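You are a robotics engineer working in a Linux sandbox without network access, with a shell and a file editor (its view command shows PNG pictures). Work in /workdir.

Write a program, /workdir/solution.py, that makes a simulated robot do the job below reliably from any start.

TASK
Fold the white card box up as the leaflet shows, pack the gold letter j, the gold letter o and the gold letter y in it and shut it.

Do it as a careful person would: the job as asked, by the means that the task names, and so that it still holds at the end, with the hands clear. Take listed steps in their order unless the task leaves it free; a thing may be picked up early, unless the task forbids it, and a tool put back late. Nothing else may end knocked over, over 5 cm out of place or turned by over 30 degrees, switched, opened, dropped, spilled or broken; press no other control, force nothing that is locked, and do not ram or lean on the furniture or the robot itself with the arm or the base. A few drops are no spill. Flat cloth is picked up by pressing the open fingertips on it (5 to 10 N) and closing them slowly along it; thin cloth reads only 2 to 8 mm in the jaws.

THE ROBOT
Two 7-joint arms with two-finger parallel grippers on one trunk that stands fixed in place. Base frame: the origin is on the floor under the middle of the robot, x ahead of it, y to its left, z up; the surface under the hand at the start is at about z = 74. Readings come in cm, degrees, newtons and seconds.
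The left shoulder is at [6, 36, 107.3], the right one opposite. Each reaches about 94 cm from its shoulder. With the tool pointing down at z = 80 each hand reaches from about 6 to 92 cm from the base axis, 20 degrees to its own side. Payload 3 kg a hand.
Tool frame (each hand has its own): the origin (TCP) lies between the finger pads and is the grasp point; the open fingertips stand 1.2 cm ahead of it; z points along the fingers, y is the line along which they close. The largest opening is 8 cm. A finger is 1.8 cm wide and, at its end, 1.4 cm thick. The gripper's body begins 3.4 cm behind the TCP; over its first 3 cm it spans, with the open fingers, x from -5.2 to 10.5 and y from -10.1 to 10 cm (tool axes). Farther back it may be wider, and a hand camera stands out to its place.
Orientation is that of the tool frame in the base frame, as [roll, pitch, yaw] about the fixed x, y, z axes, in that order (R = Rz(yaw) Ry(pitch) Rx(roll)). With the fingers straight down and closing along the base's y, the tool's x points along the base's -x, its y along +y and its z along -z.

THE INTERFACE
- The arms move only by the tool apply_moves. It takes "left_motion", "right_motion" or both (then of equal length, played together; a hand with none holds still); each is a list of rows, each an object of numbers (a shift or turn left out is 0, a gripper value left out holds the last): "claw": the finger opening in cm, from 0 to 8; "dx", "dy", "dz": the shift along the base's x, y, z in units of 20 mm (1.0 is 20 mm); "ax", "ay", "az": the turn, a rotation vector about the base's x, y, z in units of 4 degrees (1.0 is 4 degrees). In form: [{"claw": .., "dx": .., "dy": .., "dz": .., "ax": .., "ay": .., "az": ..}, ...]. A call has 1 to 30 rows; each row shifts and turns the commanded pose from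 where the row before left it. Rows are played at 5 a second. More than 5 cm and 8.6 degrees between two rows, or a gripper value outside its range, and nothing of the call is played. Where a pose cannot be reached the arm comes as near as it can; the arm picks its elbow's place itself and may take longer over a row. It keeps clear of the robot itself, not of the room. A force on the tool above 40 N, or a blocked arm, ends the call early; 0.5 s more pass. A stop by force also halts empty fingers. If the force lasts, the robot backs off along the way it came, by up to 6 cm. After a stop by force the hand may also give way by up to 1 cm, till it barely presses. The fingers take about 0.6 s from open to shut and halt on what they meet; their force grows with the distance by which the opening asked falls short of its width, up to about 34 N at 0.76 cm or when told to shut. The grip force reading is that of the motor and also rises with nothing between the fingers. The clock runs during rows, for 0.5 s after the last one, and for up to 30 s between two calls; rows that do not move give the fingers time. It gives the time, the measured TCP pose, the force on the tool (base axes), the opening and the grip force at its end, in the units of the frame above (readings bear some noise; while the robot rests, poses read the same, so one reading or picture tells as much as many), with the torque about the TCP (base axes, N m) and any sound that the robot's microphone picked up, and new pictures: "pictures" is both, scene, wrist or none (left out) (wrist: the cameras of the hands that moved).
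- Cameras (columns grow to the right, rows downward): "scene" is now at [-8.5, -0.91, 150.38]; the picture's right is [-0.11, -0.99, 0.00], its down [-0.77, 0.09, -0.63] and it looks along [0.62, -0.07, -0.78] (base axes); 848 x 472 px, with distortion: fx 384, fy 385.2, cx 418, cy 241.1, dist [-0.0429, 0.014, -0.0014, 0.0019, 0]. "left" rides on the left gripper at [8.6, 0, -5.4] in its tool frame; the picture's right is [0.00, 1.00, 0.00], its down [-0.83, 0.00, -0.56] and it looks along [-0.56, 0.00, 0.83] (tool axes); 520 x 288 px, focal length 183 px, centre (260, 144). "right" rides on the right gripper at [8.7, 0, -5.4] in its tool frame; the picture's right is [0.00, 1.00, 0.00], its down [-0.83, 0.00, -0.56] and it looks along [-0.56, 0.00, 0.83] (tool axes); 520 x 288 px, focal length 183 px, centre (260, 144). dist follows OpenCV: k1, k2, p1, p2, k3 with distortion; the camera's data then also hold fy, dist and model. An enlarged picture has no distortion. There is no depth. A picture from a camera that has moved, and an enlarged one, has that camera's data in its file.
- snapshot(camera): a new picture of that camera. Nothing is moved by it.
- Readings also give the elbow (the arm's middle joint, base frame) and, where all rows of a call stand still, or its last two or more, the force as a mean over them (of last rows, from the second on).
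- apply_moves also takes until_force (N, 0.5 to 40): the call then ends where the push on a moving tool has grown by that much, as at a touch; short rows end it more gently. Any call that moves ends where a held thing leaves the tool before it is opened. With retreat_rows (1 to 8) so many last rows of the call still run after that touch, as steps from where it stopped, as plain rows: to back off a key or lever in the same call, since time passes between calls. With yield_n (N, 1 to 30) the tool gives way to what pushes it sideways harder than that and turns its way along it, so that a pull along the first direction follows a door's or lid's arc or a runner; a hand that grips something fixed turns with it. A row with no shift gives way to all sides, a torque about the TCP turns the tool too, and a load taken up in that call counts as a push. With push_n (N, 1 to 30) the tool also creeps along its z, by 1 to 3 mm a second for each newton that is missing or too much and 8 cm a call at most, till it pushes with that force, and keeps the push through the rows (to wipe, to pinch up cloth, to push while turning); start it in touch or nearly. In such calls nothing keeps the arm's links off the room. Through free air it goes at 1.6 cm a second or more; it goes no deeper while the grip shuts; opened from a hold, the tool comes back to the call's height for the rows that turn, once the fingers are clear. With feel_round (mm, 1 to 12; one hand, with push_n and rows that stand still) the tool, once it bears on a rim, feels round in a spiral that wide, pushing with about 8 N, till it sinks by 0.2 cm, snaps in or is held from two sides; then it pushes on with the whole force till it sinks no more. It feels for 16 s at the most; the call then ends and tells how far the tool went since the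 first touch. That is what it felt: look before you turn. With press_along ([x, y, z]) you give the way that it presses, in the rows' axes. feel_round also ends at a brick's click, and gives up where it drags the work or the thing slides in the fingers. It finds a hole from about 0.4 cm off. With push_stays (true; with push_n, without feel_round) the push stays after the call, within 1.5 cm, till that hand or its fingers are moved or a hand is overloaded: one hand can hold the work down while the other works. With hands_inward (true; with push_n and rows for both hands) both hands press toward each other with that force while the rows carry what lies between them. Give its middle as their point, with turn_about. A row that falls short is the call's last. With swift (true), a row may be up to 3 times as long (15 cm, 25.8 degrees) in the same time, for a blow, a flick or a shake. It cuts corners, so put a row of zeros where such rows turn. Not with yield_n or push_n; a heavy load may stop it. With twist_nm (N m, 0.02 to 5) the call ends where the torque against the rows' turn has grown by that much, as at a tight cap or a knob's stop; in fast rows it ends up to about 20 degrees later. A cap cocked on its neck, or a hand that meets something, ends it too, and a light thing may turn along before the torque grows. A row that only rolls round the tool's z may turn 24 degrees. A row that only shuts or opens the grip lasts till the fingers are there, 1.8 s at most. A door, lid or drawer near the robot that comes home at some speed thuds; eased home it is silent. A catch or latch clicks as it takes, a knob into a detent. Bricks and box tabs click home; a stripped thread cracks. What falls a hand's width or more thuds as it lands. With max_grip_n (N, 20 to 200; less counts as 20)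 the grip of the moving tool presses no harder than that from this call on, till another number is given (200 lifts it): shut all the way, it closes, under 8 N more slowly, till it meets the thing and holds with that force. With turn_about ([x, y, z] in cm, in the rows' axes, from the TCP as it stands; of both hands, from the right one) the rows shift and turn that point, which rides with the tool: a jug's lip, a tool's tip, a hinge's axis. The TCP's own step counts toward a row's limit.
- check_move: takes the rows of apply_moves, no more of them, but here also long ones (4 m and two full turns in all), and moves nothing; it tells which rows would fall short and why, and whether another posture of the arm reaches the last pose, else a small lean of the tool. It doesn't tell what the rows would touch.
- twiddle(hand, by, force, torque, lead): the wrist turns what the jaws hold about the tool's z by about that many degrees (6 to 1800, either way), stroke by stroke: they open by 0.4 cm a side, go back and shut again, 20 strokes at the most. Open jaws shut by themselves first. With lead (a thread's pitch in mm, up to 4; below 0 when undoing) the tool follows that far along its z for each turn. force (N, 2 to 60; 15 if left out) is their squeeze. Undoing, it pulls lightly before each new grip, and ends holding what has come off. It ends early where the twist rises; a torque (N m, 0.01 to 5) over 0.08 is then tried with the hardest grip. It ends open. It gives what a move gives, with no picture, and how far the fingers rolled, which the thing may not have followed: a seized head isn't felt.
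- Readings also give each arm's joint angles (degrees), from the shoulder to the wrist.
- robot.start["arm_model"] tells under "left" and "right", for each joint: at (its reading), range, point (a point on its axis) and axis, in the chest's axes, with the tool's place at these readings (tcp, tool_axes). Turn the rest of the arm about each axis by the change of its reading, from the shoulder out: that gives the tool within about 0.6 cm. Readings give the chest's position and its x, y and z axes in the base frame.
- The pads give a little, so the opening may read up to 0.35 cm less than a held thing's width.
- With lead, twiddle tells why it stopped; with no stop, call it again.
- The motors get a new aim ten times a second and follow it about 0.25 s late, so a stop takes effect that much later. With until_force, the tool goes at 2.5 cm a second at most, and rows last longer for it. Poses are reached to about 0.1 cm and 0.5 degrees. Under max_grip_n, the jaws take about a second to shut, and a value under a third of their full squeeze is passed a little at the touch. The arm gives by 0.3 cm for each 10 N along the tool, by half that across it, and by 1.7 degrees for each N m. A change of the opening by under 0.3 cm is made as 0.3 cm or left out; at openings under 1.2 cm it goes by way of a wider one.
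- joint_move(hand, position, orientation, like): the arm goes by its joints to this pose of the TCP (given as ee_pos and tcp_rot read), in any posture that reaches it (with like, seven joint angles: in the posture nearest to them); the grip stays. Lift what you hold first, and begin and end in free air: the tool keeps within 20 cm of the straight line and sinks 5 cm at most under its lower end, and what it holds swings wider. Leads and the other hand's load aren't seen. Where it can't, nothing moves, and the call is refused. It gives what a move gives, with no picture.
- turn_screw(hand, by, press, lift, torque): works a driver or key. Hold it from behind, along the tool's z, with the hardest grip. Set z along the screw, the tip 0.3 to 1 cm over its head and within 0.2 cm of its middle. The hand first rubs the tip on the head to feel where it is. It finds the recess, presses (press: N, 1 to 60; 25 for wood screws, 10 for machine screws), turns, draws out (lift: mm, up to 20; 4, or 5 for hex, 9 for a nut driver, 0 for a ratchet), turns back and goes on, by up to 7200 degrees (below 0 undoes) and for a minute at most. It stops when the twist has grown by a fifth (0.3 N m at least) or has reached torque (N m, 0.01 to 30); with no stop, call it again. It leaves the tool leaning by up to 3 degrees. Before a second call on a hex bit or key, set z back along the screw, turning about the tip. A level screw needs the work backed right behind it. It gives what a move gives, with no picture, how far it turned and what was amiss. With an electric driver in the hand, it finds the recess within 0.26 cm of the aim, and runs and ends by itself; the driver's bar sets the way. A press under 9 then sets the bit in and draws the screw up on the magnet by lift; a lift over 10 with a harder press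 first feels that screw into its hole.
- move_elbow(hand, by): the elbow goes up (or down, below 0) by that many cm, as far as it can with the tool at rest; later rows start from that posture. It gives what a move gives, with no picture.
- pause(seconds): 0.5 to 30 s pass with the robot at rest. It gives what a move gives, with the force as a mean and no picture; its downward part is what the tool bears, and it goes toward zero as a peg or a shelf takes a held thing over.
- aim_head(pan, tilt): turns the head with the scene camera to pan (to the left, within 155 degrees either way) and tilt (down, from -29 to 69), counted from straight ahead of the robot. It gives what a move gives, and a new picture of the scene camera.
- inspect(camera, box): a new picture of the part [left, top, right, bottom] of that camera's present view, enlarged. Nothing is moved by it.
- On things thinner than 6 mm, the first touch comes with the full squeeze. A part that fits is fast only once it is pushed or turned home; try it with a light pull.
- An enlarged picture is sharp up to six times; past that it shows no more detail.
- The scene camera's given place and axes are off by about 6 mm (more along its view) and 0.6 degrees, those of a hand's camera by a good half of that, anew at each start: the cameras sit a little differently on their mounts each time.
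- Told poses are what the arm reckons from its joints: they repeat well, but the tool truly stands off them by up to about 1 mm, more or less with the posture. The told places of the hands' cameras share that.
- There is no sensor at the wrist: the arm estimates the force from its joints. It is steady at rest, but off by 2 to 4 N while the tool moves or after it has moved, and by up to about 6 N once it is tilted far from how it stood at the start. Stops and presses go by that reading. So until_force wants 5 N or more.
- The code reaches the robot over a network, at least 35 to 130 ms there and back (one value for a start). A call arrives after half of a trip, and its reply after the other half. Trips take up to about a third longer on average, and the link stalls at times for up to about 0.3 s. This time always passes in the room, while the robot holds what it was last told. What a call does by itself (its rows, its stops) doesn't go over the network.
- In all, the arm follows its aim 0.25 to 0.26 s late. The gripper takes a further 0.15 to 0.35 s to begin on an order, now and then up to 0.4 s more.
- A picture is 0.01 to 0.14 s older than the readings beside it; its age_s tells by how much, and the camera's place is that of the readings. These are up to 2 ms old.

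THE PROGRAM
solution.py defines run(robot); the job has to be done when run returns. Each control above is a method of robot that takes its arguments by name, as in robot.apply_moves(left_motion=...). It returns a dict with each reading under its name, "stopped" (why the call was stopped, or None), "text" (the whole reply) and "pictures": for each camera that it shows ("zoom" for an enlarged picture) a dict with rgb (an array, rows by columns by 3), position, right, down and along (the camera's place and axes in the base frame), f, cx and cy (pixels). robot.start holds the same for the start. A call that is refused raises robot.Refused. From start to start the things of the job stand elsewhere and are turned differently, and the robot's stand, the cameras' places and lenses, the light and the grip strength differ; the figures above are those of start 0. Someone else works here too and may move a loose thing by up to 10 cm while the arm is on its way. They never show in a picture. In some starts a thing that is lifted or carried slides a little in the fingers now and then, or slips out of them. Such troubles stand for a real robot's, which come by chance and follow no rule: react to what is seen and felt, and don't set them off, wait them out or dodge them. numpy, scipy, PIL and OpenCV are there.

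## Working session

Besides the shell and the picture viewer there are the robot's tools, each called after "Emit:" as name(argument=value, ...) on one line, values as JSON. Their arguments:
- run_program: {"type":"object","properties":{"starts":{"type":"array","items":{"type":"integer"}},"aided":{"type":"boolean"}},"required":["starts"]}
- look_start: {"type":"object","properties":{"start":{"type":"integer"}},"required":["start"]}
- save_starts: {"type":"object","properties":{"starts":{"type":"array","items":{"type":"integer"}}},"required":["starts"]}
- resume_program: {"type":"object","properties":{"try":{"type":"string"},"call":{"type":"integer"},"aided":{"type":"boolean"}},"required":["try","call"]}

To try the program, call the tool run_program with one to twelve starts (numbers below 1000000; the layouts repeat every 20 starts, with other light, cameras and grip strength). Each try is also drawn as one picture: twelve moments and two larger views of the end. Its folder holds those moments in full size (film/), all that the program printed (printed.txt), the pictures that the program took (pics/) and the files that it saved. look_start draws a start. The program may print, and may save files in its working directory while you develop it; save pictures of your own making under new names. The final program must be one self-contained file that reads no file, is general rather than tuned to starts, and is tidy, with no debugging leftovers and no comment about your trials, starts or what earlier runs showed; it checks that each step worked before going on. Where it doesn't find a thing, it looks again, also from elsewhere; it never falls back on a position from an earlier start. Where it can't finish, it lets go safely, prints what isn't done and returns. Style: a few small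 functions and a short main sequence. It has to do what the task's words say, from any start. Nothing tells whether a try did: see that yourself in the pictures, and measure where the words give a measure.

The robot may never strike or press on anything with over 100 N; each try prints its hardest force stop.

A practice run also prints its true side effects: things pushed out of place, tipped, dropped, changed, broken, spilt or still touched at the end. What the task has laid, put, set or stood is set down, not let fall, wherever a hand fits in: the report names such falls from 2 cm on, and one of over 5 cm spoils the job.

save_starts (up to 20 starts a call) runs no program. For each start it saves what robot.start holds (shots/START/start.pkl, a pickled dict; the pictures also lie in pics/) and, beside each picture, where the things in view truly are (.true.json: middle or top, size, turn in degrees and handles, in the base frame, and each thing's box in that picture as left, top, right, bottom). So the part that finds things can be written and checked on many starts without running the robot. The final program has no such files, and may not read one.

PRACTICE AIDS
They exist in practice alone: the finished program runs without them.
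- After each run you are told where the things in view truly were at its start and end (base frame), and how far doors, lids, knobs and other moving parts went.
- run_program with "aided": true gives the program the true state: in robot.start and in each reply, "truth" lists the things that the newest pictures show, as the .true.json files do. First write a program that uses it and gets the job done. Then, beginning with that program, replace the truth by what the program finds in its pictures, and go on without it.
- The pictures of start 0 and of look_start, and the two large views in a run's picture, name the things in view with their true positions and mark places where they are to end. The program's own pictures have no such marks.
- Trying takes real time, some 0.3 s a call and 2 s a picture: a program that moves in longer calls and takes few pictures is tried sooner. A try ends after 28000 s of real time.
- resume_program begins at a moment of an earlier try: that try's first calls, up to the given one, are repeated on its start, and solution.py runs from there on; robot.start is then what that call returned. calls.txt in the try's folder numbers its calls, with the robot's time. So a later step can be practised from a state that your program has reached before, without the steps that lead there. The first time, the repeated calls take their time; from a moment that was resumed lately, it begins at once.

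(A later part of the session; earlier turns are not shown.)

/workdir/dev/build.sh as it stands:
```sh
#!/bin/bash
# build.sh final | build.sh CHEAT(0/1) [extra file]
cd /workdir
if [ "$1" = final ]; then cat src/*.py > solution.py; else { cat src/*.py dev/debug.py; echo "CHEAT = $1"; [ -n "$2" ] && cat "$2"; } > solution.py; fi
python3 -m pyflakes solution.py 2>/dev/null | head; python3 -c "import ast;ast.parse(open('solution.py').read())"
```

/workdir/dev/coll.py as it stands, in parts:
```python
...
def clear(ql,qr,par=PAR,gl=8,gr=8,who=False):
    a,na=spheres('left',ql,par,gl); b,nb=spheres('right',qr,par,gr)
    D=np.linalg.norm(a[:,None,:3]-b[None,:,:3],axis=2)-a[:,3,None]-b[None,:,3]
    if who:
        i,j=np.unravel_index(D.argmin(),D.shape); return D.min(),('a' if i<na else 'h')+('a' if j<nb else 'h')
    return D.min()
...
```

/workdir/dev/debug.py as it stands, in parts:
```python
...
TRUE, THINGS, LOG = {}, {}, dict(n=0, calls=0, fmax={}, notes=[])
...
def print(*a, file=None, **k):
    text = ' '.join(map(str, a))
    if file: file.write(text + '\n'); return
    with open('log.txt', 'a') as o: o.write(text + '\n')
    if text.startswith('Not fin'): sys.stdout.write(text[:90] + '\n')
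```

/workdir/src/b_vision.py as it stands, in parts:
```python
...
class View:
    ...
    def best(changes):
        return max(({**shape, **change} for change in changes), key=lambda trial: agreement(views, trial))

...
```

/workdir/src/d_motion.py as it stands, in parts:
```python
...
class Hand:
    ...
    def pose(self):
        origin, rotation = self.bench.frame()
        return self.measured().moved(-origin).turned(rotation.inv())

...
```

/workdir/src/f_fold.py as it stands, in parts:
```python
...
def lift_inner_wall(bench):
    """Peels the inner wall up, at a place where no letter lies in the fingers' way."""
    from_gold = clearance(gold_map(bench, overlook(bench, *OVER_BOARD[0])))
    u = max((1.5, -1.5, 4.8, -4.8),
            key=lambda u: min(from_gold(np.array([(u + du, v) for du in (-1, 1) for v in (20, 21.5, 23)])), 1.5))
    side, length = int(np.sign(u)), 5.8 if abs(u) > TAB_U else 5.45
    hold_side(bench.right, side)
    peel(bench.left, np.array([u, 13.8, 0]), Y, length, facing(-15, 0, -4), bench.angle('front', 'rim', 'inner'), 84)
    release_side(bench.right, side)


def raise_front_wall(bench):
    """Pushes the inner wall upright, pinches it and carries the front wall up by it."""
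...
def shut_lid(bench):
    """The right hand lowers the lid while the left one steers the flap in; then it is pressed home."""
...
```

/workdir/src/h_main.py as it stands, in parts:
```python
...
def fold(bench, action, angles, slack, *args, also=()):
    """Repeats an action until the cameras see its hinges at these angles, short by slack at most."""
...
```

```bash
cd /workdir; python3 dev/log.py 072
```

```text
== 23: surv z75.18 look 27 25 84 85 86 90 86 88 -0/29/4 43/32/4 90/88/91C look 35/7 35/5/55 35/6/54 look 35/7/62 <244 fold_flap back:9/35> -0/3/88 -0/3/85 0/6 <290 raise_fol back:26/0> j:21,24 j:y-5 j:-1.8,3.7 p 4.98/7.1 o:29,30 o:y-99 o:-1.5,-3.9 grip 3.48/6.8 y:-1,30 y:y-198 y:4.6,-0.6 p 1.02/14.9 26/6 74/34 <346 shut_lid back:44/74 flap:63/81> 88/94(ERR -0.26,-0.13,0.5) <367 shut_lid flap:69/86 search -5.5,0.3,-1>
== 24: surv z75.09 look 26 27 84 87 <69 stand_sid sN:75/87> 87 <80 stand_sid eNb:1/-9> 85 88 87 86 87 -0/12/24 43/14/22 <168 raise_fro front:90/43> {While trying to lock front wall: STOP limit at 40 N} 90/70/109 <192 lock_fron lF21@lock_front_wall:675 lock_front_wall:675 STOP> {While trying to raise lid: the fingers missed the flap} -0/-0(mv -1.3,0.2,2)(ERR 0.13,0.31,-0.3) <204 raise_lid front:90/52 flap:-1/34> {While trying to raise lid: STOP limit at 41 N} -0/0 <210 raise_lid front:89/52 flap:-0/34 hold_front:687 stopped in row 14 (left hand): the force on the tool passed it> {While trying to raise lid: STOP limit at 56 N} 0/-0(mv -0.0,-1.0,0)(ERR 0.01,0.27,0.2) <216 raise_lid front:88/52 flap:0/34 hold_front:687 stopped in row 14 (left hand): the force on the tool passed it> {While trying to raise lid: STOP limit at 64 N} 0/-0(ERR -0.10,0.29,0.3) <222 raise_lid front:88/52 flap:1/34 hold_front:687 stopped in row 14 (left hand): the force on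 the tool passed it> {Not finished: could not raise lid}
== 30: surv z75.15 look 26 <32 lift_side [park:465 l would meet the other arm 1.2/0.0]> 28 84 85 87 88 86 87 0/29/4 43/30/4 <146 raise_fro front:90/43> 90/80/99 <164 lock_fron C [lock_front_wall:679 l would meet the other arm 0.5/0.0]> look 34/6 34/3/55 34/3/54 look 33/6/64 <238 fold_flap back:9/33> -0/2/86 -0/2/82 <270 crease_wi rF22@crease_wing:830> -0/2/85 0/5 <300 raise_fol back:29/0> j:20,31 j:y-125 j:-2.2,3.5 grip 5.44/8.3 o:6,21 o:y-102 o:-1.3,-3.7 grip 3.44/7.2 y:-10,16 y:-10,16 {While packing the letter y: it slipped out of the fingers} y:None grip 5.04/6.3 y:-7,18 y:y-60 y:4.5,-0.2 grip 5.24/7.9 29/5 85/70 <366 shut_lid flap:60/27 search -0.8,-0.0,1> {387 t932 shut_lid a-91 back=85 lid=69 mv 0.2,-2.5,0 err 0.09 2.98 -0.7 back:68/85 lid:77/69 flap:61/31 eFf:84/90 wN:80/87 eNf:80/90 search -10.9,0.2,6} 84/66(mv 0.2,-2.2,-0) <408 shut_lid back:72/84 lid:77/66 flap:61/31 search -0.7,0.6,1> {While trying to shut lid: STOP limit at 44 N} 52/54(mv 0.4,-1.8,-0) <421 shut_lid flap:60/39 swing_lid_over:862 stopped in row 10 (right hand): the force on the tool passed i> {Not finished: could not shut lid}
== 32: surv z75.17 look 27 28 85 85 89 88 86 84 0/29/4 {151 t366 raise_front_wall a-87 front=19 rim=36 inner=6 mv -2.8,-1.1,-11 err -1.94 0.14 -0.4 front:27/19 sF:92/85 sN:90/85 [raise_front_wall:651 l would meet the other arm 0.5/0.0] [raise_front_wall:652 l would meet the other arm 0.9/0.0] [raise_front_wall:653 l would meet the other arm 2.4/0.0] search -1.7,0.8,-0} {While trying to lock front wall: STOP limit at 46 N} {167 t403 lock_front_wall a-216 front=21 rim=54 inner=5 mv 0.9,-4.4,4 err -0.06 4.33 -3.2 front:93/21 sF:91/85 lock_front_wall:668 stopped in row 15 (left hand): the force on the tool passed it search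 -1.1,6.6,-1} {While trying to raise lid: the fingers missed the front wall} {179 t431 raise_lid a-149 back=0 lid=-0 mv -0.2,-5.8,1 err 1.13 5.25 0.1 front:91/15 lid:-12/-0 search -6.4,6.9,8} {While trying to raise lid: the fingers missed the front wall} {191 t460 raise_lid a-141 back=-0 lid=0 mv 0.3,-9.7,2 err 0.42 9.29 -0.4 front:93/8 search -0.8,9.2,-1} {While trying to raise lid: the fingers missed the flap} {207 t496 raise_lid a-168 back=-0 lid=0 mv 0.1,-7.6,-1 err 1.01 7.55 1.8 front:93/8 lid:-6/0 lF16@hold_front:688 search -6.7,8.0,9} {While trying to raise lid: the fingers missed the front wall} {219 t524 raise_lid a-178 back=-0 lid=0 mv -0.3,-6.1,1 err 0.59 5.43 1.1 front:89/14 lid:-16/0 search -1.4,7.0,-0} {Not finished: could not raise lid}
== 35: surv z75.16 look 26 28 85 85 86 87 87 87 -0/7/29 45/10/24 90/79/100 <171 lock_fron k_front_wall:675 click, click> 34/6 34/5/55 look {While trying to fold wing: the fingers missed the wing} 34/5/0 <220 fold_wing [fold_wing:801 r would meet the robot's body 0.7/0.0] [fold_wing:802 r would meet the robot's body 0.3/0.0] [back_off:406 r would meet the robot's body 2.3/0.0]> 34/6/54 look(mv 0.0,1.4,-1) <243 look front:95/52> {While trying to fold flap: STOP limit at 51 N} 33/6/1 <249 fold_flap front:95/52 hold_front:687 stopped in row 14 (left hand): the force on the tool passed it> {While trying to fold flap: STOP limit at 43 N} 33/6/1(mv 0.1,-0.9,1) <255 fold_flap front:94/52 hold_front:687 stopped in row 14 (left hand): the force on the tool passed it> {While trying to fold flap: STOP limit at 43 N} 33/6/1(mv 0.0,-0.9,0) <261 fold_flap front:94/52 hold_front:687 stopped in row 14 (left hand): the force on the tool passed it> {While trying to fold flap: STOP limit at 52 N} 33/6/1 <267 fold_flap front:93/51 hold_front:687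 stopped in row 14 (left hand): the force on the tool passed it> {Not finished: could not fold flap}
== 38: surv z75.15 look 27 28 85 84 88 88 86 87 -0/30/5 44/31/5 90/79/100C -0/9 <181 raise_lid back:37/-0> -0/6/54 <194 fold_wing back:37/-0> look <201 look back:37/-0> -0/6/55 <214 fold_wing back:37/-0> look 36/9/63 <238 fold_flap back:8/36> -0/3/88 -0/3/87 0/7 <284 raise_fol back:29/0> j:21,31 j:y-96 j:-1.7,3.3 grip 1.1/4.9 o:12,25 o:y-12 o:-1.3,-3.8 grip 3.48/6.7 y:-11,22 y:y-216 y:4.7,-0.3 grip 5.01/8.4 28/7 88/94 <341 shut_lid flap:63/85 search 0.6,-0.2,-0>
```

```bash
cd /workdir
cat dev/coll.py; grep "raise_front_wall\|hold_side" runs/072_start32/trace.txt | tail -9 | cut -c1-120; grep -h "fold_ear a" runs/072_start{24,35}/log.txt | cut -d' ' -f1 | tr '\n' ' '
```

```text
from kin import *
def line(a,b,r,n=None):
    n=n or max(2,int(np.linalg.norm(b-a)/2.5)+1); return np.c_[np.linspace(a,b,n),np.full(n,r)]
def boxpts(lo,hi,r=.8):
    ax=[np.linspace(l+r,h-r,max(2,int((h-l)/2)+1)) for l,h in zip(lo,hi)]
    g=np.stack(np.meshgrid(*ax),-1).reshape(-1,3); return np.c_[g,np.full(len(g),r)]
HAND=np.vstack([boxpts((-2,-10.2,-6),(2,10.2,-3.4)),boxpts((-3,-10.2,-10),(3,10.2,-6)),boxpts((-5.2,-3,-9.7),(-2,3,-5.5)),boxpts((8,-1.35,-8.3),(10.8,1.35,-5)),boxpts((3,-1,-11),(9,1,-8))])
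PAR=dict(s=1,rf=5.5,rb=3.5,ob=7.5,rw=5,r6=5,r7=4.5,margin=2)
def spheres(h,q,par=PAR,gap=8):
    p,R,P,A=fk(h,q); w=P[4]; d=A[4]*np.sign(A[4]@(w-P[3])); y=A[5]*par['s']; z=R.apply(Z); f=p-z*20.7
    arm=np.vstack([line(P[0],P[2],6.5),line(P[2],P[3],6.5),line(P[3]-A[3]*6,P[3]+A[3]*6,6),line(P[3],w-d*28,6),line(w-d*28,w-d*20,par['rf']),line(w-d*20+y*3,w-d*8+y*par['ob'],par['rb']),line(w-d*8+y*par['ob'],w+y*par['ob'],par['rb']+1),
      line(w+y*4,w-y*1,par['rw']),line(w,f,par['r6']),line(f-z*2,f+z*8,par['r7'])])
    H=np.vstack([HAND]+[boxpts((-.9,s*(gap/2+.7)-.8,-3),(.9,s*(gap/2+.7)+.8,1.2)) for s in(-1,1)])
    return np.vstack([arm,np.c_[p+R.apply(H[:,:3]),H[:,3]]]),len(arm)
def clear(ql,qr,par=PAR,gl=8,gr=8,who=False):
    a,na=spheres('left',ql,par,gl); b,nb=spheres('right',qr,par,gr)
    D=np.linalg.norm(a[:,None,:3]-b[None,:,:3],axis=2)-a[:,3,None]-b[None,:,3]
    if who:
        i,j=np.unravel_index(D.argmin(),D.shape); return D.min(),('a' if i<na else 'h')+('a' if j<nb else 'h')
    return D.min()
Q0={h:ik(h,READY[h][1],np.array(READY[h][0],float),DOWN)[0] for h in READY}
if __name__=='__main__':
    data={(56.5,-12,0):[19.2,19.2,15.8,19.7,17.1,11],(68,-19.8,6):[23.2,23,20.6,26.5,23.1,None],(62.8,-24.3,4):[22.2,22.1,18.7,22.7,19.9,16.8],(43,-17.3,0):[17.1,17.1,14.4,16.9,14.3,9.8],(47,-5.7,-6):[14.2,14.1,12.3,15.5,13,8.8]}
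    cases=[]
    for (x,y,a),D in data.items():
        O=np.array([x,y,75.2]);F=rv(Z,a)
        for (yl,ll,yr,lr),d in zip(((0,0,90,0),(0,0,180,0),(0,0,180,12),(0,-12,0,-8),(0,-20,0,-8),(0,-20,0,10)),D):
            if d is None: continue
            ur=4 if yr else 15
            ql=ik('left',Q0['left'],O+F.apply([ur-d,0,1.3]),F*ori(yl,ll))[0]
            qr=ik('right',Q0['right'],O+F.apply([10,-15,10]),F*ori(yr/2))[0]; qr=ik('right',qr,O+F.apply([ur,0,1.3]),F*ori(yr,lr))[0]
            cases.append((ql,qr))
    for s in(1,-1):
        print(s,*['%.1f%s'%clear(*c,dict(PAR,s=s),who=True) for c in cases])
137 raise_front_wall:648 l [41.42 -0.39 84.23] F[-2  0 -1] g4.01/0.0 q[-21  39  64 132 -55  43  85]
138 raise_front_wall:649 l [41.56 -4.49 79.53] F[-3  0  0] g1.58/1.0 q[ -9  47  55 124 -61  43  91]
139 raise_front_wall:650 l [41.64 -4.43 79.61] F[-3  1  0] g0.27/39.9 q[ -9  47  55 124 -61  43  90]
140 raise_front_wall:651 l [41.69 -6.   83.03] F[ 3 -4 -8] g0.27/40.0 q[-10  45  59 123 -56  46  88]
141 raise_front_wall:652 l [41.7  -6.   83.04] F[ 3 -4 -7] g0.27/39.8 q[-10  45  59 123 -56  46  88]
142 raise_front_wall:653 l [41.73 -6.03 83.35] F[ 5 -5 -9] g0.27/39.7 q[-10  44  60 123 -56  46  88]
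152 hold_side:601 r [ 46.02 -24.98  79.41] F[0 0 1] g3.95/0.1 q[-79  72  72 146 -91  54 -17]
153 hold_side:602 r [ 45.28 -24.85  79.42] F[ 0  0 -1] g0.27/39.9 q[-80  72  72 148 -92  54 -16]
154 hold_side:603 r [ 45.31 -24.83  79.39] F[-2 -3 18] g0.27/39.6 q[-80  72  72 148 -92  54 -16]
103 115 127 139 81 93 105 117 
```

```bash
cd /workdir; sed -i "s/side, length = int(np.sign(u)), 5.8 if abs(u) > TAB_U else 5.45/side, length = int(np.sign(u)), 6.14 if abs(u) > TAB_U else 5.79/; s/np.array(\[u, 13.8, 0\]), Y, length/np.array([u, WALL_V + WALL, 0]), Y, length/" src/f_fold.py; python3 dev/res.py 064_start20 117 <<'EOF'
fold(bench, lift_inner_wall, {'front': 0, 'rim': 28, 'inner': 5}, 12)
fold(bench, raise_front_wall, {'front': 45, 'rim': 32, 'inner': 3}, 30)
fold(bench, lock_front_wall, {'front': 90, 'rim': 80, 'inner': 100}, 40)
EOF
```

```text
117 t289 fold_ear a328 eFb=86 mv 0.1,-0.0,-0 err -0.04 0.03 0.3 
```

Emit:
resume_program(try="064_start20", call=117, aided=true)

```text
start 20: the program ran to its end; ended at 393 s after 47 calls; force stops 0; side effects: none; picture: runs/073_start20/film.png
truly, at the start (base frame, cm): white card box middle [56.5, -11.9, 75.3], turned 177.0 degrees; gold letter j middle [72.7, 12.4, 76.0], turned -86.0 degrees; white card box inside top [56.5, -12.1, 75.5], turned 177.0 degrees; gold letter o middle [58.1, 14.6, 76.0], turned -97.0 degrees; gold letter y middle [49.2, 15.1, 76.0], turned -148.0 degrees; red t-shirt middle [76.0, 37.5, 77.6], its own corners (two of the hem, then the upper outer ends) [[75.6, 45.4, 74.5], [76.4, 38.2, 74.5], [66.2, 32.6, 74.5], [83.7, 43.0, 74.5]], the middle of its top edge [73.7, 29.1, 74.9], 20% lying open; shirt basket middle [75.1, 37.8, 78.0], turned -180.0 degrees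; white card box inner wall middle [57.3, 4.8, 75.3], turned to -0.0 degrees (shut 90.0, open 0.0); white card box wall top middle [57.2, 1.9, 75.3], turned to -0.0 degrees (shut 90.0, open 0.0); white card box back wall middle [56.0, -22.7, 75.3], turned to -0.0 degrees (shut 90.0, open 0.0); white card box right back ear middle [44.7, -22.1, 75.3], turned to 0.0 degrees (shut 90.0, open 0.0); white card box lid middle [55.5, -33.0, 75.3], turned to 0.0 degrees (shut 90.0, open 0.0); white card box right lid wing middle [45.3, -32.9, 75.3], turned to 0.0 degrees (shut 90.0, open 0.0); white card box front wall middle [57.0, -1.1, 75.3], turned to -0.0 degrees (shut 90.0, open 0.0); white card box right side middle [45.2, -11.4, 75.3], turned to -0.0 degrees (shut 90.0, open 0.0); white card box left back ear middle [67.3, -23.2, 75.3], turned to 0.0 degrees (shut 90.0, open 0.0)
truly, at the end (base frame, cm): white card box middle [52.4, -11.7, 75.3], turned 179.0 degrees; gold letter j middle [72.7, 12.4, 76.0], turned -86.0 degrees; white card box inside top [52.4, -11.9, 75.5], turned 179.0 degrees; gold letter o middle [58.1, 14.5, 76.0], turned -97.0 degrees; gold letter y middle [49.2, 15.1, 76.0], turned -148.0 degrees; white card box wall top middle [52.6, -3.8, 80.7], turned to 79.7 degrees (shut 90.0, open 0.0); white card box front wall middle [52.6, -3.5, 78.0], turned to 89.6 degrees (shut 90.0, open 0.0); white card box inner wall middle [52.6, -4.2, 78.2], turned to 99.4 degrees (shut 90.0, open 0.0); white card box lid middle [52.0, -32.8, 75.4], turned to -0.1 degrees (shut 90.0, open 0.0); white card box left side middle [61.1, -11.9, 78.0], turned to 89.7 degrees (shut 90.0, open 0.0); white card box right side middle [43.7, -11.5, 78.0], turned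 to 88.8 degrees (shut 90.0, open 0.0); white card box lid flap middle [51.7, -42.7, 75.4], turned to 0.0 degrees (shut 90.0, open 0.0); white card box right lid wing middle [41.7, -32.9, 75.4], turned to 0.0 degrees (shut 90.0, open 0.0); white card box left lid wing middle [62.2, -33.4, 75.4], turned to 0.4 degrees (shut 90.0, open 0.0); white card box right back ear middle [46.5, -19.5, 78.1], turned to 87.7 degrees (shut 90.0, open 0.0); white card box left back ear middle [58.0, -19.8, 78.0], turned to 86.1 degrees (shut 90.0, open 0.0)
truly, parts that move: white card box inner wall turns from 90 (shut) to 0 (open) degrees: -0 at the start, -4.7 to 108.3 on the way, 99.4 at the end; white card box wall top turns from 90 (shut) to 0 (open) degrees: -0 at the start, -0.4 to 97.6 on the way, 79.7 at the end; white card box back wall turns from 90 (shut) to 0 (open) degrees: -0 at the start, -0.3 to 1.8 on the way, 0.1 at the end; white card box right back ear turns from 90 (shut) to 0 (open) degrees: 0 at the start, -15.9 to 151.4 on the way, 87.7 at the end; white card box lid turns from 90 (shut) to 0 (open) degrees: 0 at the start, -0.2 to 0.1 on the way, -0.1 at the end; white card box right lid wing turns from 90 (shut) to 0 (open) degrees: 0 at the start, 0 to 0 on the way, 0 at the end; white card box front wall turns from 90 (shut) to 0 (open) degrees: -0 at the start, -0.1 to 90.6 on the way, 89.6 at the end; white card box right side turns from 90 (shut) to 0 (open) degrees: -0 at the start, -2.2 to 143.4 on the way, 88.8 at the end
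```

```bash
cd /workdir; python3 dev/log.py 073
```

```text
== 20: -0/27/8 44/30/5 90/80/99C
```

```bash
cd /workdir
cat dev/fake.py | head -60; timeout 550 python3 dev/fake2.py 12 6 15 18 10 4
```

```text
import sys,io,contextlib,json,importlib.util,traceback
sys.path.insert(0,'/workdir/dev')
from coll import *
def truth(i):
    T={}
    for c in ('scene','left','right'):
        for t in json.load(open(f'/workdir/shots/{i}/pics/000_{c}.true.json'))['things']: T[t['name']]=t
    return T
class Fake:
    class Refused(Exception): pass
    def __init__(s,i):
        s.S=pickle.load(open(f'/workdir/shots/{i}/start.pkl','rb')); s.T=truth(i); s.n=0; s.log=[]
        s.q={h:np.array(s.S[h+'_joint angles']) for h in READY}; s.g={h:8 for h in READY}
        s.pose={h:(np.array(s.S[h+'_ee_pos']),Rot.from_euler('xyz',s.S[h+'_tcp_rot'],degrees=True)) for h in READY}
        b=s.T['white card box']; F=rv(Z,b['yaw']-180); c=np.array([*b['centre'][:2],75.2])+F.apply([26.4,-2.6,0]); yaw=b['yaw']-180
        if 'box leaflet' in s.T: c=np.array([*s.T['box leaflet']['centre'][:2],75.2]); yaw=s.T['box leaflet']['yaw']+90
        s.leaf=(c,rv(Z,yaw)); s.start=dict(s.reply(),pictures=dict(s.S['pictures'],zoom=None))
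    def reply(s,stopped=None):
        r=dict(stopped=stopped,text='',clock=s.n,truth=list(s.T.values()),pictures=dict(s.S['pictures'],zoom=None))
        for h in READY:
            r.update({h+'_ee_pos':s.pose[h][0].tolist(),h+'_tcp_rot':s.pose[h][1].as_euler('xyz',degrees=True).tolist(),h+'_contact_force':[0,0,0],h+'_finger_gap':s.g[h],h+'_joint angles':s.q[h].tolist(),h+'_elbow':[0,0,0]})
        return r
    def joint_move(s,hand,position,orientation,like=None):
        s.pose[hand]=(np.array(position,float),Rot.from_euler('xyz',orientation,degrees=True)); s.q[hand]=ik(hand,like if like is not None else s.q[hand],*s.pose[hand])[0]; return s.reply()
    def apply_moves(s,left_motion=None,right_motion=None,until_force=None,**k):
        s.n+=1; rows={h:m for h,m in(('left',left_motion),('right',right_motion)) if m}; N=len(next(iter(rows.values())))
        if until_force: N=max(1,int(N*.48))
        fr=[f for f in traceback.extract_stack() if 'solution' in f.filename and f.name not in('move','run','both','go','fold','fold_walls','fold_lid','shut')]; tag=f'{fr[0].name}' if fr else 'run'
        acc=0
        for i in range(N):
            for h,m in rows.items():
                r=m[i]; d=np.array([r.get(k,0) for k in('dx','dy','dz')])*2; a=np.array([r.get(k,0) for k in('ax','ay','az')])*4
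                s.pose[h]=(s.pose[h][0]+d,Rot.from_rotvec(a,degrees=True)*s.pose[h][1]); s.g[h]=r.get('claw',s.g[h]); acc+=np.linalg.norm(d)+np.linalg.norm(a)*.3
            if acc<4 and i<N-1: continue
            acc=0
            for h in rows:
                s.q[h],e=ik(h,s.q[h],*s.pose[h],n=12); q=s.q[h]; rg=np.array(M[h]['range']); lim=np.minimum(q-rg[:,0],rg[:,1]-q); P=fk(h,q)[2]
                s.log.append(('reach',71.9-np.linalg.norm(P[4]-P[0])-(e*30 if e>.01 else 0),tag+h[0])); s.log.append(('joint',lim.min(),tag+h[0]+str(lim.argmin()+1)))
                S_,na=spheres(h,q,gap=s.g[h]); S_[:,:3]+=0; L=s.leaf[1].inv().apply(S_[:,:3]-s.leaf[0]); L[:,0]+=26.4
                t=np.clip(((L[:,0]-17)*.485+L[:,2]*.874),0,30.3); near=np.c_[17+.485*t,np.clip(L[:,1],-21,21),.874*t]
                s.log.append(('leaf',(np.linalg.norm(L-near,axis=1)*np.where((L[:,0]>near[:,0]+.01)&(L[:,2]<26)&(abs(L[:,1])<21),-1,1)-S_[:,3]).min(),tag+h[0]))
            c,w=clear(s.q['left'],s.q['right'],gl=s.g['left'],gr=s.g['right'],who=True); s.log.append(('arms',c,tag+w))
        return s.reply('as much as was asked' if until_force else None)
    def __getattr__(s,k): return lambda *a,**kw:s.reply()
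if __name__=='__main__':
    sp=importlib.util.spec_from_file_location('solution','/workdir/solution.py'); m=importlib.util.module_from_spec(sp); sp.loader.exec_module(m)
    for i in map(int,sys.argv[1:] or (10,3,16,13,12,15,4,0)):
        f=Fake(i)
        with contextlib.redirect_stdout(io.StringIO()): m.run(f)
        out=[]
        for k,th in(('arms',2),('leaf',1.2),('reach',1),('joint',5)):
            L={}
            for kk,v,t in f.log:
                if kk==k: L[t]=min(v,L.get(t,99))
            L=sorted((v,t) for t,v in L.items()); out.append(k+' '+' '.join(f'{v:.1f}@{t}' for j,(v,t) in enumerate(L[:4]) if j==0 or v<th))
        print(i,' | '.join(out))
12 (43,-17) arms 0.1@lock_front_wallhh 1.4@parkhh | leaf 1.2@pull_closerr | reach 15.7@fold_earl | joint -6.1@lock_front_walll7 -0.5@fold_wingr2 2.6@fold_earr4 2.8@stand_sider4 3.9@parkr4
6 (45,-11) arms 0.1@lock_front_wallhh 1.4@parkhh | leaf 1.2@pull_closerr | reach 17.5@fold_earl | joint -1.2@shut_lidr2 2.8@parkr2
15 (47,-6) arms 0.1@lock_front_wallhh 1.4@parkhh | leaf 1.2@pull_closerr | reach 14.9@lift_sider | joint 0.1@shut_lidr2
18 (48,-16) arms 0.1@lock_front_wallhh 1.4@parkhh | leaf 2.1@pull_closerr | reach 13.5@fold_earl | joint 1.8@fold_wingr2
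10 (68,-20) arms 0.1@lock_front_wallhh 1.1@parkha 1.4@parkhh | leaf 1.1@pull_closerr | reach 1.0@fold_earl | joint -1.4@raise_folded_lidl2 -1.4@shut_lidl2 1.9@parkl2
4 (57,-2) arms 0.1@lock_front_wallhh 1.4@parkhh | leaf 1.1@pull_closerr | reach 7.8@lift_sider | joint 2.1@raise_folded_lidl2 2.2@shut_lidl2
```

```bash
cd /workdir/dev; grep -B3 -m1 "raise_front_wall" ../runs/072_start32/trace.txt | cut -c1-120; cat > /tmp/t.py <<'EOF'
import sys,re; sys.path.insert(0,'/workdir/dev')
from coll import *
print(M['left']['range'])
for st in (32,35,38,30,23):
    q={}; best={}
    for l in open(f'/workdir/runs/072_start{st}/trace.txt'):
        for h,v in re.findall(r' ([lr]) \[.*? q\[(.*?)\]',l): q[h]=np.array(list(map(float,v.split())))
        tag=l.split()[1].split(':')[0]
        if len(q)==2:
            c,w=clear(q['l'],q['r'],gl=2,gr=2,who=True)
            if c<best.get(tag,(3,))[0]: best[tag]=(c,w,q['l'].copy(),q['r'].copy())
    print(st,*[f'{t}:{b[0]:.1f}{b[1]}' for t,b in best.items()])
    if st==32: print(best.get('raise_front_wall'))
EOF
python3 /tmp/t.py
```

```text
134 hold_side:601 r [ 51.75 -21.92  79.43] F[0 0 1] g3.95/0.0 q[-114  -31  135  136   67   36 -128]
135 hold_side:602 r [ 50.96 -21.95  79.44] F[1 0 0] g0.27/40.1 q[-114  -30  134  137   67   35 -128]
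136 hold_side:603 r [ 51.   -21.94  79.42] F[-1  0 20] g0.27/40.0 q[-114  -30  134  137   68   35 -128]
137 raise_front_wall:648 l [41.42 -0.39 84.23] F[-2  0 -1] g4.01/0.0 q[-21  39  64 132 -55  43  85]
[[-164.0, 164.0], [-99.0, 99.0], [-164.0, 164.0], [6.0, 174.0], [-164.0, 164.0], [-33.0, 179.0], [-209.0, 119.0]]
32 peel:1.9hh stand_side:3.0hh hold_side:2.0ha raise_front_wall:0.5aa release_side:0.2aa park:1.3aa
(np.float64(0.45472939595078543), 'aa', array([-10.,  44.,  60., 123., -56.,  46.,  88.]), array([-114.,  -30.,  134.,  137.,   68.,   35., -128.]))
35 peel:1.1hh stand_side:2.5hh raise_front_wall:1.1hh lock_front_wall:0.7hh release_side:0.9hh park:1.8hh
38 peel:1.4hh stand_side:2.1hh raise_front_wall:1.1hh lock_front_wall:1.0hh release_side:1.8hh park:1.6hh
30 peel:1.6hh stand_side:2.8hh raise_front_wall:1.8hh lock_front_wall:1.0hh release_side:1.5hh park:2.1hh
23 park:2.0hh peel:2.0hh stand_side:2.9hh raise_front_wall:2.2hh lock_front_wall:-0.9hh release_side:2.2hh
```

```bash
cd /workdir; grep " r \[" runs/072_start32/trace.txt | sed 's/ l \[[^q]*q\[[^]]*\]//; s/F\[.*q/q/' | awk '$1<135' | grep "park\|stand_side\|fold_ear" | awk '{k=$2} k!=p{print} {p=k}' | cut -c1-100 | head -42; echo; for s in 23 30 35 38; do grep "park:46[0-9] l .* r " runs/072_start$s/trace.txt | sed 's/.*q\(\[[^]]*\]\).*q\(\[[^]]*\]\)/\1\2/' | awk 'NR%6==4' | tr -s ' ' | tr '\n' ' '; echo; done
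```

```text
10 park:466 r [ 37.5  -41.68 100.16] q[-128   74  117  158  -53   80   31]
17 park:465 r [ 56.63 -20.46  87.12] q[-58  44  72 134 -82  42  73]
18 park:466 r [ 41.58 -42.46 100.08] q[-121   71  112  152  -55   79  -58]
31 park:465 r [ 57.53 -14.41  87.1 ] q[-44  45  68 125 -63  48  48]
32 park:466 r [ 41.54 -42.45 100.06] q[-121   71  112  152  -55   79  -59]
46 park:465 r [ 25.66 -14.49  87.2 ] q[ -3 -29  62 170  50  41  -4]
47 park:466 r [ 41.74 -42.49 100.2 ] q[ -20  -26    7  156   14   53 -113]
52 stand_side:585 r [ 26.12 -15.65  78.01] q[ -5  13  52 171  40   0  -5]
53 stand_side:586 r [ 35.49 -15.79  79.22] q[  5  12  30 164  20   1   4]
55 stand_side:589 r [ 30.08 -15.72  84.13] q[ -6  -9  54 169  51  21 -12]
57 park:465 r [ 30.28 -15.63  87.21] q[ -4 -20  51 169  51  31 -11]
58 park:466 r [ 41.75 -42.51 100.13] q[ -18  -26    4  156   12   53 -112]
63 stand_side:585 r [ 57.49 -15.31  77.87] q[  7  31  13 130  -3  10  10]
64 stand_side:586 r [ 48.14 -15.57  79.34] q[  3  21  20 144   2  12   8]
66 stand_side:589 r [ 53.5  -15.47  84.13] q[  3  18  19 139   1  17   9]
68 park:465 r [ 53.58 -15.51  87.17] q[  1  13  21 139   5  21   6]
69 park:466 r [ 42.36 -42.43 100.14] q[ -14  -25    1  155   11   53 -111]
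80 park:465 r [ 32.62 -22.32  87.19] q[   7  -19   26  174   48   25 -103]
81 park:466 r [ 41.97 -42.6  100.12] q[ -22  -26    8  155   14   53 -114]
85 fold_ear:620 r [ 30.69 -28.94  80.07] q[ -36   -1   55  172   52   19 -123]
86 fold_ear:621 r [ 36.96 -23.19  80.07] q[-29  10  48 163  25  16 -97]
88 fold_ear:623 r [ 36.09 -29.1   85.08] q[ -35  -11   49  166   42   34 -116]
92 park:465 r [ 36.13 -29.1   87.15] q[ -35  -18   50  166   44   41 -116]
93 park:466 r [ 42.19 -42.63 100.17] q[ -47  -30   34  154   28   58 -125]
104 park:465 r [ 51.57 -21.97  87.18] q[-37  13  51 144   4  26 -83]
105 park:466 r [ 42.32 -42.66 100.14] q[ -49  -30   36  154   30   58 -126]
109 fold_ear:620 r [ 53.52 -28.75  80.11] q[-28  24  32 145  -1   6 -90]
110 fold_ear:621 r [ 47.08 -23.25  80.09] q[-21  19  34 155   2  -1 -83]
112 fold_ear:623 r [ 48.15 -29.06  85.11] q[-58  12  63 157   7   9 -94]
116 park:465 r [ 48.16 -29.12  87.17] q[ -73    6   81  156   20   14 -103]
117 park:466 r [ 42.71 -42.89 100.28] q[-144   37  130  153  -24   56  -85]
132 park:465 r [ 51.73 -22.04  87.19] q[-105  -17  122  140   47   36 -114]
133 park:466 r [ 42.97 -42.7  100.22] q[-141   38  127  153  -26   56  -83]

[-15 66 82 93 -64 73 -12][-91 73 98 116 -64 86 -69] [-13 60 76 93 -57 69 -13][-90 70 97 114 -61 85 -71] [ -9 55 70 90 -51 65 -20][-93 66 96 117 -59 81 -69] [-23 62 83 104 -62 70 -12][-98 65 99 126 -57 79 -65] [-21 54 77 104 -54 63 -14][-98 51 95 126 -46 69 -74] 
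[-18 65 80 90 -63 73 -17][-78 70 94 105 -62 85 -68] [-17 59 74 91 -56 69 -18][-77 66 91 104 -59 82 -71] [ -7 56 62 78 -44 69 -42][-88 62 94 117 -57 76 -56] [-24 67 83 94 -63 75 -32][-92 63 98 126 -57 75 -50] [ -6 36 47 97 -22 54 -49][-91 49 93 124 -46 66 -60] [-17 51 66 93 -44 63 -38][-92 52 94 124 -49 68 -58] 
[-56 68 97 134 -66 72 -19][-102 70 112 152 -58 76 -34] [-57 62 96 134 -62 68 -21][-104 64 112 151 -53 71 -38] [-58 60 97 135 -61 66 -20][-107 60 114 152 -50 67 -41] [-57 60 96 134 -61 66 -20][-99 75 110 150 -61 80 -34] 
[-37 63 92 123 -65 69 -4][-106 71 106 141 -59 80 -57] [-37 58 90 123 -62 65 -7][-107 65 106 141 -56 76 -59] [-36 55 88 122 -59 63 -8][-108 58 105 140 -50 71 -63] [-35 61 90 120 -64 68 -6][-105 67 105 138 -57 78 -59] [-35 64 90 119 -66 70 -4][-100 77 105 135 -63 86 -57] 
```

```bash
cd /workdir; for s in 38 23 30; do echo == $s; grep -A18 -m1 "press_front" <(tac runs/072_start$s/trace.txt | sed '/set_down/q' | tac) | sed 's/ g[^ ]* q/ q/g; s/  */ /g; s/\[ /[/g' | awk 'NR>=3' | grep -v park | cut -c1-150 | sed 's/ q\[[^]]*\] r / r /' ; done
```

```text
== 38
323 press_front:720 l [48.04 -9.07 82.37] F[0 -1 -1] q[-30 82 63 118 -96 14 1]
324 press_front:721 l [48.04 -9.06 82.32] F[-1 -2 14] q[-30 82 63 118 -97 13 2]
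325 swing_lid_over:860 r [50.05 -44.5 82.34] F[2 1 1] q[-104 82 73 130 -47 62 -87]
326 swing_lid_over:861 r [49.05 -26.8 92.96] F[2 -1 0] q[-95 77 85 145 -46 49 -64]
327 swing_lid_over:862 r [49.09 -26.91 82.62] F[3 -1 0] q[-89 79 69 142 -55 41 -68]
328 swing_lid_over:863 r [48.87 -22.63 84.15] F[4 -2 0] q[-84 77 70 144 -56 36 -62]
329 shut_lid:879 l [47.74 -4.31 89.98] F[2 -1 -2] q[-37 64 75 128 -74 34 -5]
330 shut_lid:880 r [48.82 -22.27 83.78] F[0 0 7] q[-83 77 69 143 -56 36 -62]
331 shut_lid:881 l [48.12 -9.53 84.37] F[1 1 1] q[-22 66 68 117 -76 38 0]
332 shut_lid:882 l [48.11 -9.03 82.49] F[0 0 0] r [48.84 -22.09 83.13] F[1 0 5] q[-82 77 68 143 -57 35 -62]
333 shut_lid:884 l [48.27 -12. 87.52] F[0 -1 -1] q[-20 66 71 114 -72 42 -2]
334 shut_lid:885 l [48.3 -12.09 81.76] F[0 -2 1] q[-16 69 65 112 -78 38 0]
335 shut_lid:886 r [48.87 -21.93 88.11] F[2 2 0] q[-85 76 76 145 -52 39 -61]
== 23
332 press_front:720 l [54.38 -13.96 82.29] F[-3 0 3] q[-20 84 64 104 -78 16 -16]
333 press_front:721 l [54.38 -13.95 82.26] F[-4 1 14] q[-20 85 64 104 -78 16 -16]
334 swing_lid_over:860 r [56.04 -49.31 82.29] F[2 1 2] q[-95 81 73 115 -41 66 -93]
335 swing_lid_over:861 r [55.13 -31.52 92.89] F[2 0 1] q[-90 75 84 133 -39 54 -73]
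336 swing_lid_over:862 r [55.18 -31.67 82.62] F[1 -2 2] q[-85 78 70 130 -45 46 -78]
337 swing_lid_over:863 r [55.11 -27.59 84.16] F[3 -2 4] q[-82 77 72 132 -46 43 -73]
338 shut_lid:879 l [54.08 -9.16 89.98] F[-2 1 -2] q[-26 67 72 112 -67 37 -12]
339 shut_lid:880 r [55. -27.07 83.73] F[3 1 6] q[-81 77 71 132 -46 42 -72]
340 shut_lid:881 l [54.27 -14.43 84.48] F[-3 4 -1] q[-12 70 66 100 -68 42 -10]
341 shut_lid:882 l [54.23 -13.86 82.63] F[-2 3 -1] r [54.97 -26.9 83.32] F[-1 -1 13] q[-80 77 70 132 -47 41 -73]
342 shut_lid:884 l [54.39 -16.7 87.61] F[-3 7 -2] q[-9 69 68 96 -65 45 -11]
343 shut_lid:885 l [54.54 -16.49 84.85] F[-2 4 2] q[-9 71 66 96 -67 42 -11]
344 shut_lid:886 r [55.39 -28.12 88.64] F[2 0 1] q[-84 74 77 133 -42 46 -72]
347 press_front:719 l [54.41 -13.47 86.17] F[-4 1 1] q[-22 80 66 107 -75 17 -14]
348 press_front:720 l [54.4 -13.5 83.03] F[-4 2 1] q[-20 82 63 105 -76 14 -14]
== 30
348 press_front:720 l [61.57 -8.38 82.36] F[0 1 2] q[-19 72 59 102 -20 19 -69]
349 press_front:721 l [61.57 -8.45 82.32] F[0 1 16] q[-19 72 59 102 -20 19 -69]
350 swing_lid_over:860 r [58.36 -43.93 82.28] F[-4 -1 0] q[-92 81 72 121 -43 53 -82]
351 swing_lid_over:861 r [59.92 -26.18 92.94] F[-4 -2 0] q[-80 73 81 129 -42 41 -62]
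352 swing_lid_over:862 r [59.9 -26.28 82.58] F[-3 -2 0] q[-74 78 68 126 -48 34 -66]
353 swing_lid_over:863 r [60.37 -22.14 84.11] F[-6 -5 2] q[-70 77 69 126 -49 32 -61]
354 shut_lid:879 l [61.8 -3.7 89.95] F[1 1 -2] q[-19 50 56 106 -21 32 -57]
355 shut_lid:880 r [60.37 -21.78 83.71] F[-2 -2 5] q[-69 77 69 126 -49 31 -60]
356 shut_lid:881 l [61.46 -9.06 84.46] F[0 4 0] q[-2 54 45 96 -26 34 -48]
357 shut_lid:882 l [61.46 -8.48 82.59] F[-1 4 -2] r [60.37 -21.59 83.37] F[-5 -3 12] q[-68 77 68 126 -49 31 -61]
358 shut_lid:884 l [61.17 -11.48 87.49] F[0 2 0] q[0 52 46 93 -24 37 -47]
359 shut_lid:885 l [61.23 -11.54 82.74] F[0 2 4] q[2 56 42 92 -26 34 -47]
360 shut_lid:886 r [60.44 -21.38 88.09] F[-4 -2 -2] q[-71 74 74 128 -46 33 -59]
367 press_front:719 l [61.45 -7.64 86.19] F[-1 1 0] q[-30 91 76 101 -62 36 -44]
```

```bash
cd /workdir; N=$(grep " look " runs/072_start30/log.txt | tail -1 | cut -d' ' -f1); echo $N; python3 dev/res.py 072_start30 $N <<'EOF'
K = ('back', 'lid', 'flap', ('wing', 1), ('wing', -1), ('side', 1), ('side', -1), 'x', 'y')
_m = bench.move
def m(ways, **k):
    _m(ways, **k); r = bench.robot.snapshot(camera='left'); bench.robot.snapshot(camera='right'); r = bench.robot.snapshot(camera='scene')
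    print(LOG['calls'], *[f'{TRUE.get(k, 0):.1f}' for k in K], *[np.round(h.pose().at, 2) for h in ways])
bench.move = m
shut_lid(bench)
EOF
```

```text
345
345 t817 look a269 back=29 lid=5 mv 0.1,0.0,-0 err -0.05 -0.03 0.0 rim:51/80 inn
```

Emit:
resume_program(try="072_start30", call=345, aided=true)

```text
start 30: the program ran to its end; ended at 859 s after 60 calls; force stops 0; side effects: letter box lid is still touched; picture: runs/074_start30/film.png
truly, at the start (base frame, cm): white card box middle [68.0, -19.8, 75.3], turned -174.0 degrees; gold letter j middle [82.9, 12.5, 76.0], turned -110.0 degrees; white card box inside top [68.0, -19.9, 75.5], turned -174.0 degrees; gold letter o middle [67.8, 4.3, 76.0], turned 161.0 degrees; gold letter y middle [51.9, 0.1, 76.0], turned -76.0 degrees; white card box right back ear middle [57.9, -31.7, 75.3], turned to 0.0 degrees (shut 90.0, open 0.0); white card box right side middle [56.7, -21.0, 75.3], turned to -0.0 degrees (shut 90.0, open 0.0); white card box right lid wing middle [60.1, -42.2, 75.3], turned to 0.0 degrees (shut 90.0, open 0.0); white card box back wall middle [69.1, -30.5, 75.3], turned to -0.0 degrees (shut 90.0, open 0.0); white card box right front ear middle [55.6, -10.3, 75.3], turned to -0.0 degrees (shut 90.0, open 0.0); white card box lid middle [70.2, -40.8, 75.3], turned to 0.0 degrees (shut 90.0, open 0.0); white card box inner wall middle [66.1, -3.1, 75.3], turned to -0.0 degrees (shut 90.0, open 0.0); red t-shirt middle [86.0, 32.5, 77.6], its own corners (two of the hem, then the upper outer ends) [[85.6, 40.4, 74.5], [86.4, 33.2, 74.5], [76.2, 27.6, 74.5], [93.7, 38.0, 74.5]], the middle of its top edge [83.7, 24.1, 74.9], 20% lying open; white card box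 front wall middle [66.8, -9.0, 75.3], turned to -0.0 degrees (shut 90.0, open 0.0); shirt basket middle [85.1, 32.8, 78.0], turned -180.0 degrees; white card box wall top middle [66.5, -6.0, 75.3], turned to -0.0 degrees (shut 90.0, open 0.0)
truly, at the end (base frame, cm): white card box wall top middle [61.5, -8.5, 80.7], turned to 82.9 degrees (shut 90.0, open 0.0); white card box lid flap middle [61.7, -7.1, 80.7], turned to 15.5 degrees (shut 90.0, open 0.0); white card box lid middle [60.8, -16.8, 80.9], turned to 88.1 degrees (shut 90.0, open 0.0); white card box front wall middle [61.6, -8.2, 78.0], turned to 89.5 degrees (shut 90.0, open 0.0); white card box right lid wing middle [52.6, -15.7, 78.9], turned to 87.9 degrees (shut 90.0, open 0.0); white card box back wall middle [60.2, -24.4, 78.0], turned to 89.8 degrees (shut 90.0, open 0.0); white card box right side middle [52.2, -15.6, 78.0], turned to 89.1 degrees (shut 90.0, open 0.0); white card box left side middle [69.5, -17.0, 78.0], turned to 90.0 degrees (shut 90.0, open 0.0); packing board middle [79.1, -21.3, 74.6], turned -84.0 degrees; box leaflet middle [94.6, -19.6, 88.5], turned -84.0 degrees
truly, parts that move: white card box right back ear turns from 90 (shut) to 0 (open) degrees: 0 at the start, -16.4 to 151.7 on the way, 89.9 at the end; white card box right side turns from 90 (shut) to 0 (open) degrees: -0 at the start, -1.6 to 143.6 on the way, 89.1 at the end; white card box right lid wing turns from 90 (shut) to 0 (open) degrees: 0 at the start, 0 to 143.5 on the way, 87.9 at the end; white card box back wall turns from 90 (shut) to 0 (open) degrees: -0 at the start, -2.3 to 90.5 on the way, 89.8 at the end; white card box right front ear turns from 90 (shut) to 0 (open) degrees: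 -0 at the start, -16.2 to 149.8 on the way, 89.6 at the end; white card box lid turns from 90 (shut) to 0 (open) degrees: 0 at the start, -1 to 88.1 on the way, 88.1 at the end; white card box inner wall turns from 90 (shut) to 0 (open) degrees: -0 at the start, -3.4 to 108.8 on the way, 96.3 at the end; white card box front wall turns from 90 (shut) to 0 (open) degrees: -0 at the start, -0.1 to 90.5 on the way, 89.5 at the end
```

```bash
cd /workdir; cat runs/074*/log.txt; ls runs/074*/pics | grep png | tr '\n' ' '
```

```text
349 0.0 5.3 61.3 86.0 85.3 90.1 88.8 60.8 -16.5 [-0.05  8.12 11.09]
353 0.0 5.3 61.3 86.0 85.3 90.1 88.8 60.8 -16.5 [-0.01  8.11  7.97]
357 0.0 5.3 61.3 86.0 85.3 90.1 88.8 60.8 -16.5 [-0.01  8.16  7.22]
361 0.0 5.3 61.3 86.0 85.3 90.1 88.8 60.8 -16.5 [-0.04  8.09  7.16]
365 29.1 5.3 61.3 86.0 85.3 90.1 88.8 60.8 -16.5 [ -0.1  -27.51   7.22]
369 81.2 12.7 62.4 86.0 85.3 90.1 88.8 60.8 -16.5 [-0.07 -9.7  17.89]
373 86.9 10.2 62.4 86.0 85.2 90.1 88.8 60.8 -16.5 [-0.02 -9.8   7.6 ]
377 90.5 54.3 62.4 88.2 86.9 90.1 88.9 60.9 -16.5 [ 0.   -5.6   9.04]
381 90.5 50.3 62.3 88.0 86.5 90.1 88.9 60.9 -16.1 [ 0.02 13.   14.74]
385 90.5 58.1 62.3 88.2 87.0 90.1 88.9 60.9 -16.1 [ 0.   -5.22  8.73]
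389 89.4 62.1 113.8 88.2 87.1 90.1 88.9 60.9 -16.2 [0.01 7.39 9.38]
393 90.5 66.9 109.7 88.2 87.2 90.1 88.9 60.9 -16.2 [-0.07  7.98  7.48] [ 0.02 -5.03  8.28]
397 90.3 72.9 65.5 88.1 87.4 90.1 88.9 60.9 -16.2 [1.000e-02 5.000e+00 1.247e+01]
401 89.8 88.1 15.6 88.1 87.9 90.1 89.1 60.9 -16.3 [-0.03  4.94  7.61]
405 89.8 88.1 15.5 88.1 87.9 90.0 89.1 60.9 -16.3 [-0.04 -4.93 13.  ]
397_left.png 397_right.png 399_left.png 400_right.png 401_scene.png 403_left.png 404_right.png 405_scene.png 407_left.png 408_right.png 409_scene.png 411_left.png 412_right.png 413_scene.png 415_left.png 416_right.png 417_scene.png 419_left.png 420_right.png 421_scene.png 423_left.png 424_right.png 425_scene.png 427_left.png 428_right.png 429_scene.png 431_left.png 432_right.png 433_scene.png 435_left.png 436_right.png 437_scene.png 439_left.png 440_right.png 441_scene.png 443_left.png 444_right.png 445_scene.png 447_left.png 448_right.png 449_scene.png 451_left.png 452_right.png 453_scene.png 455_left.png 456_right.png 457_scene.png 
```

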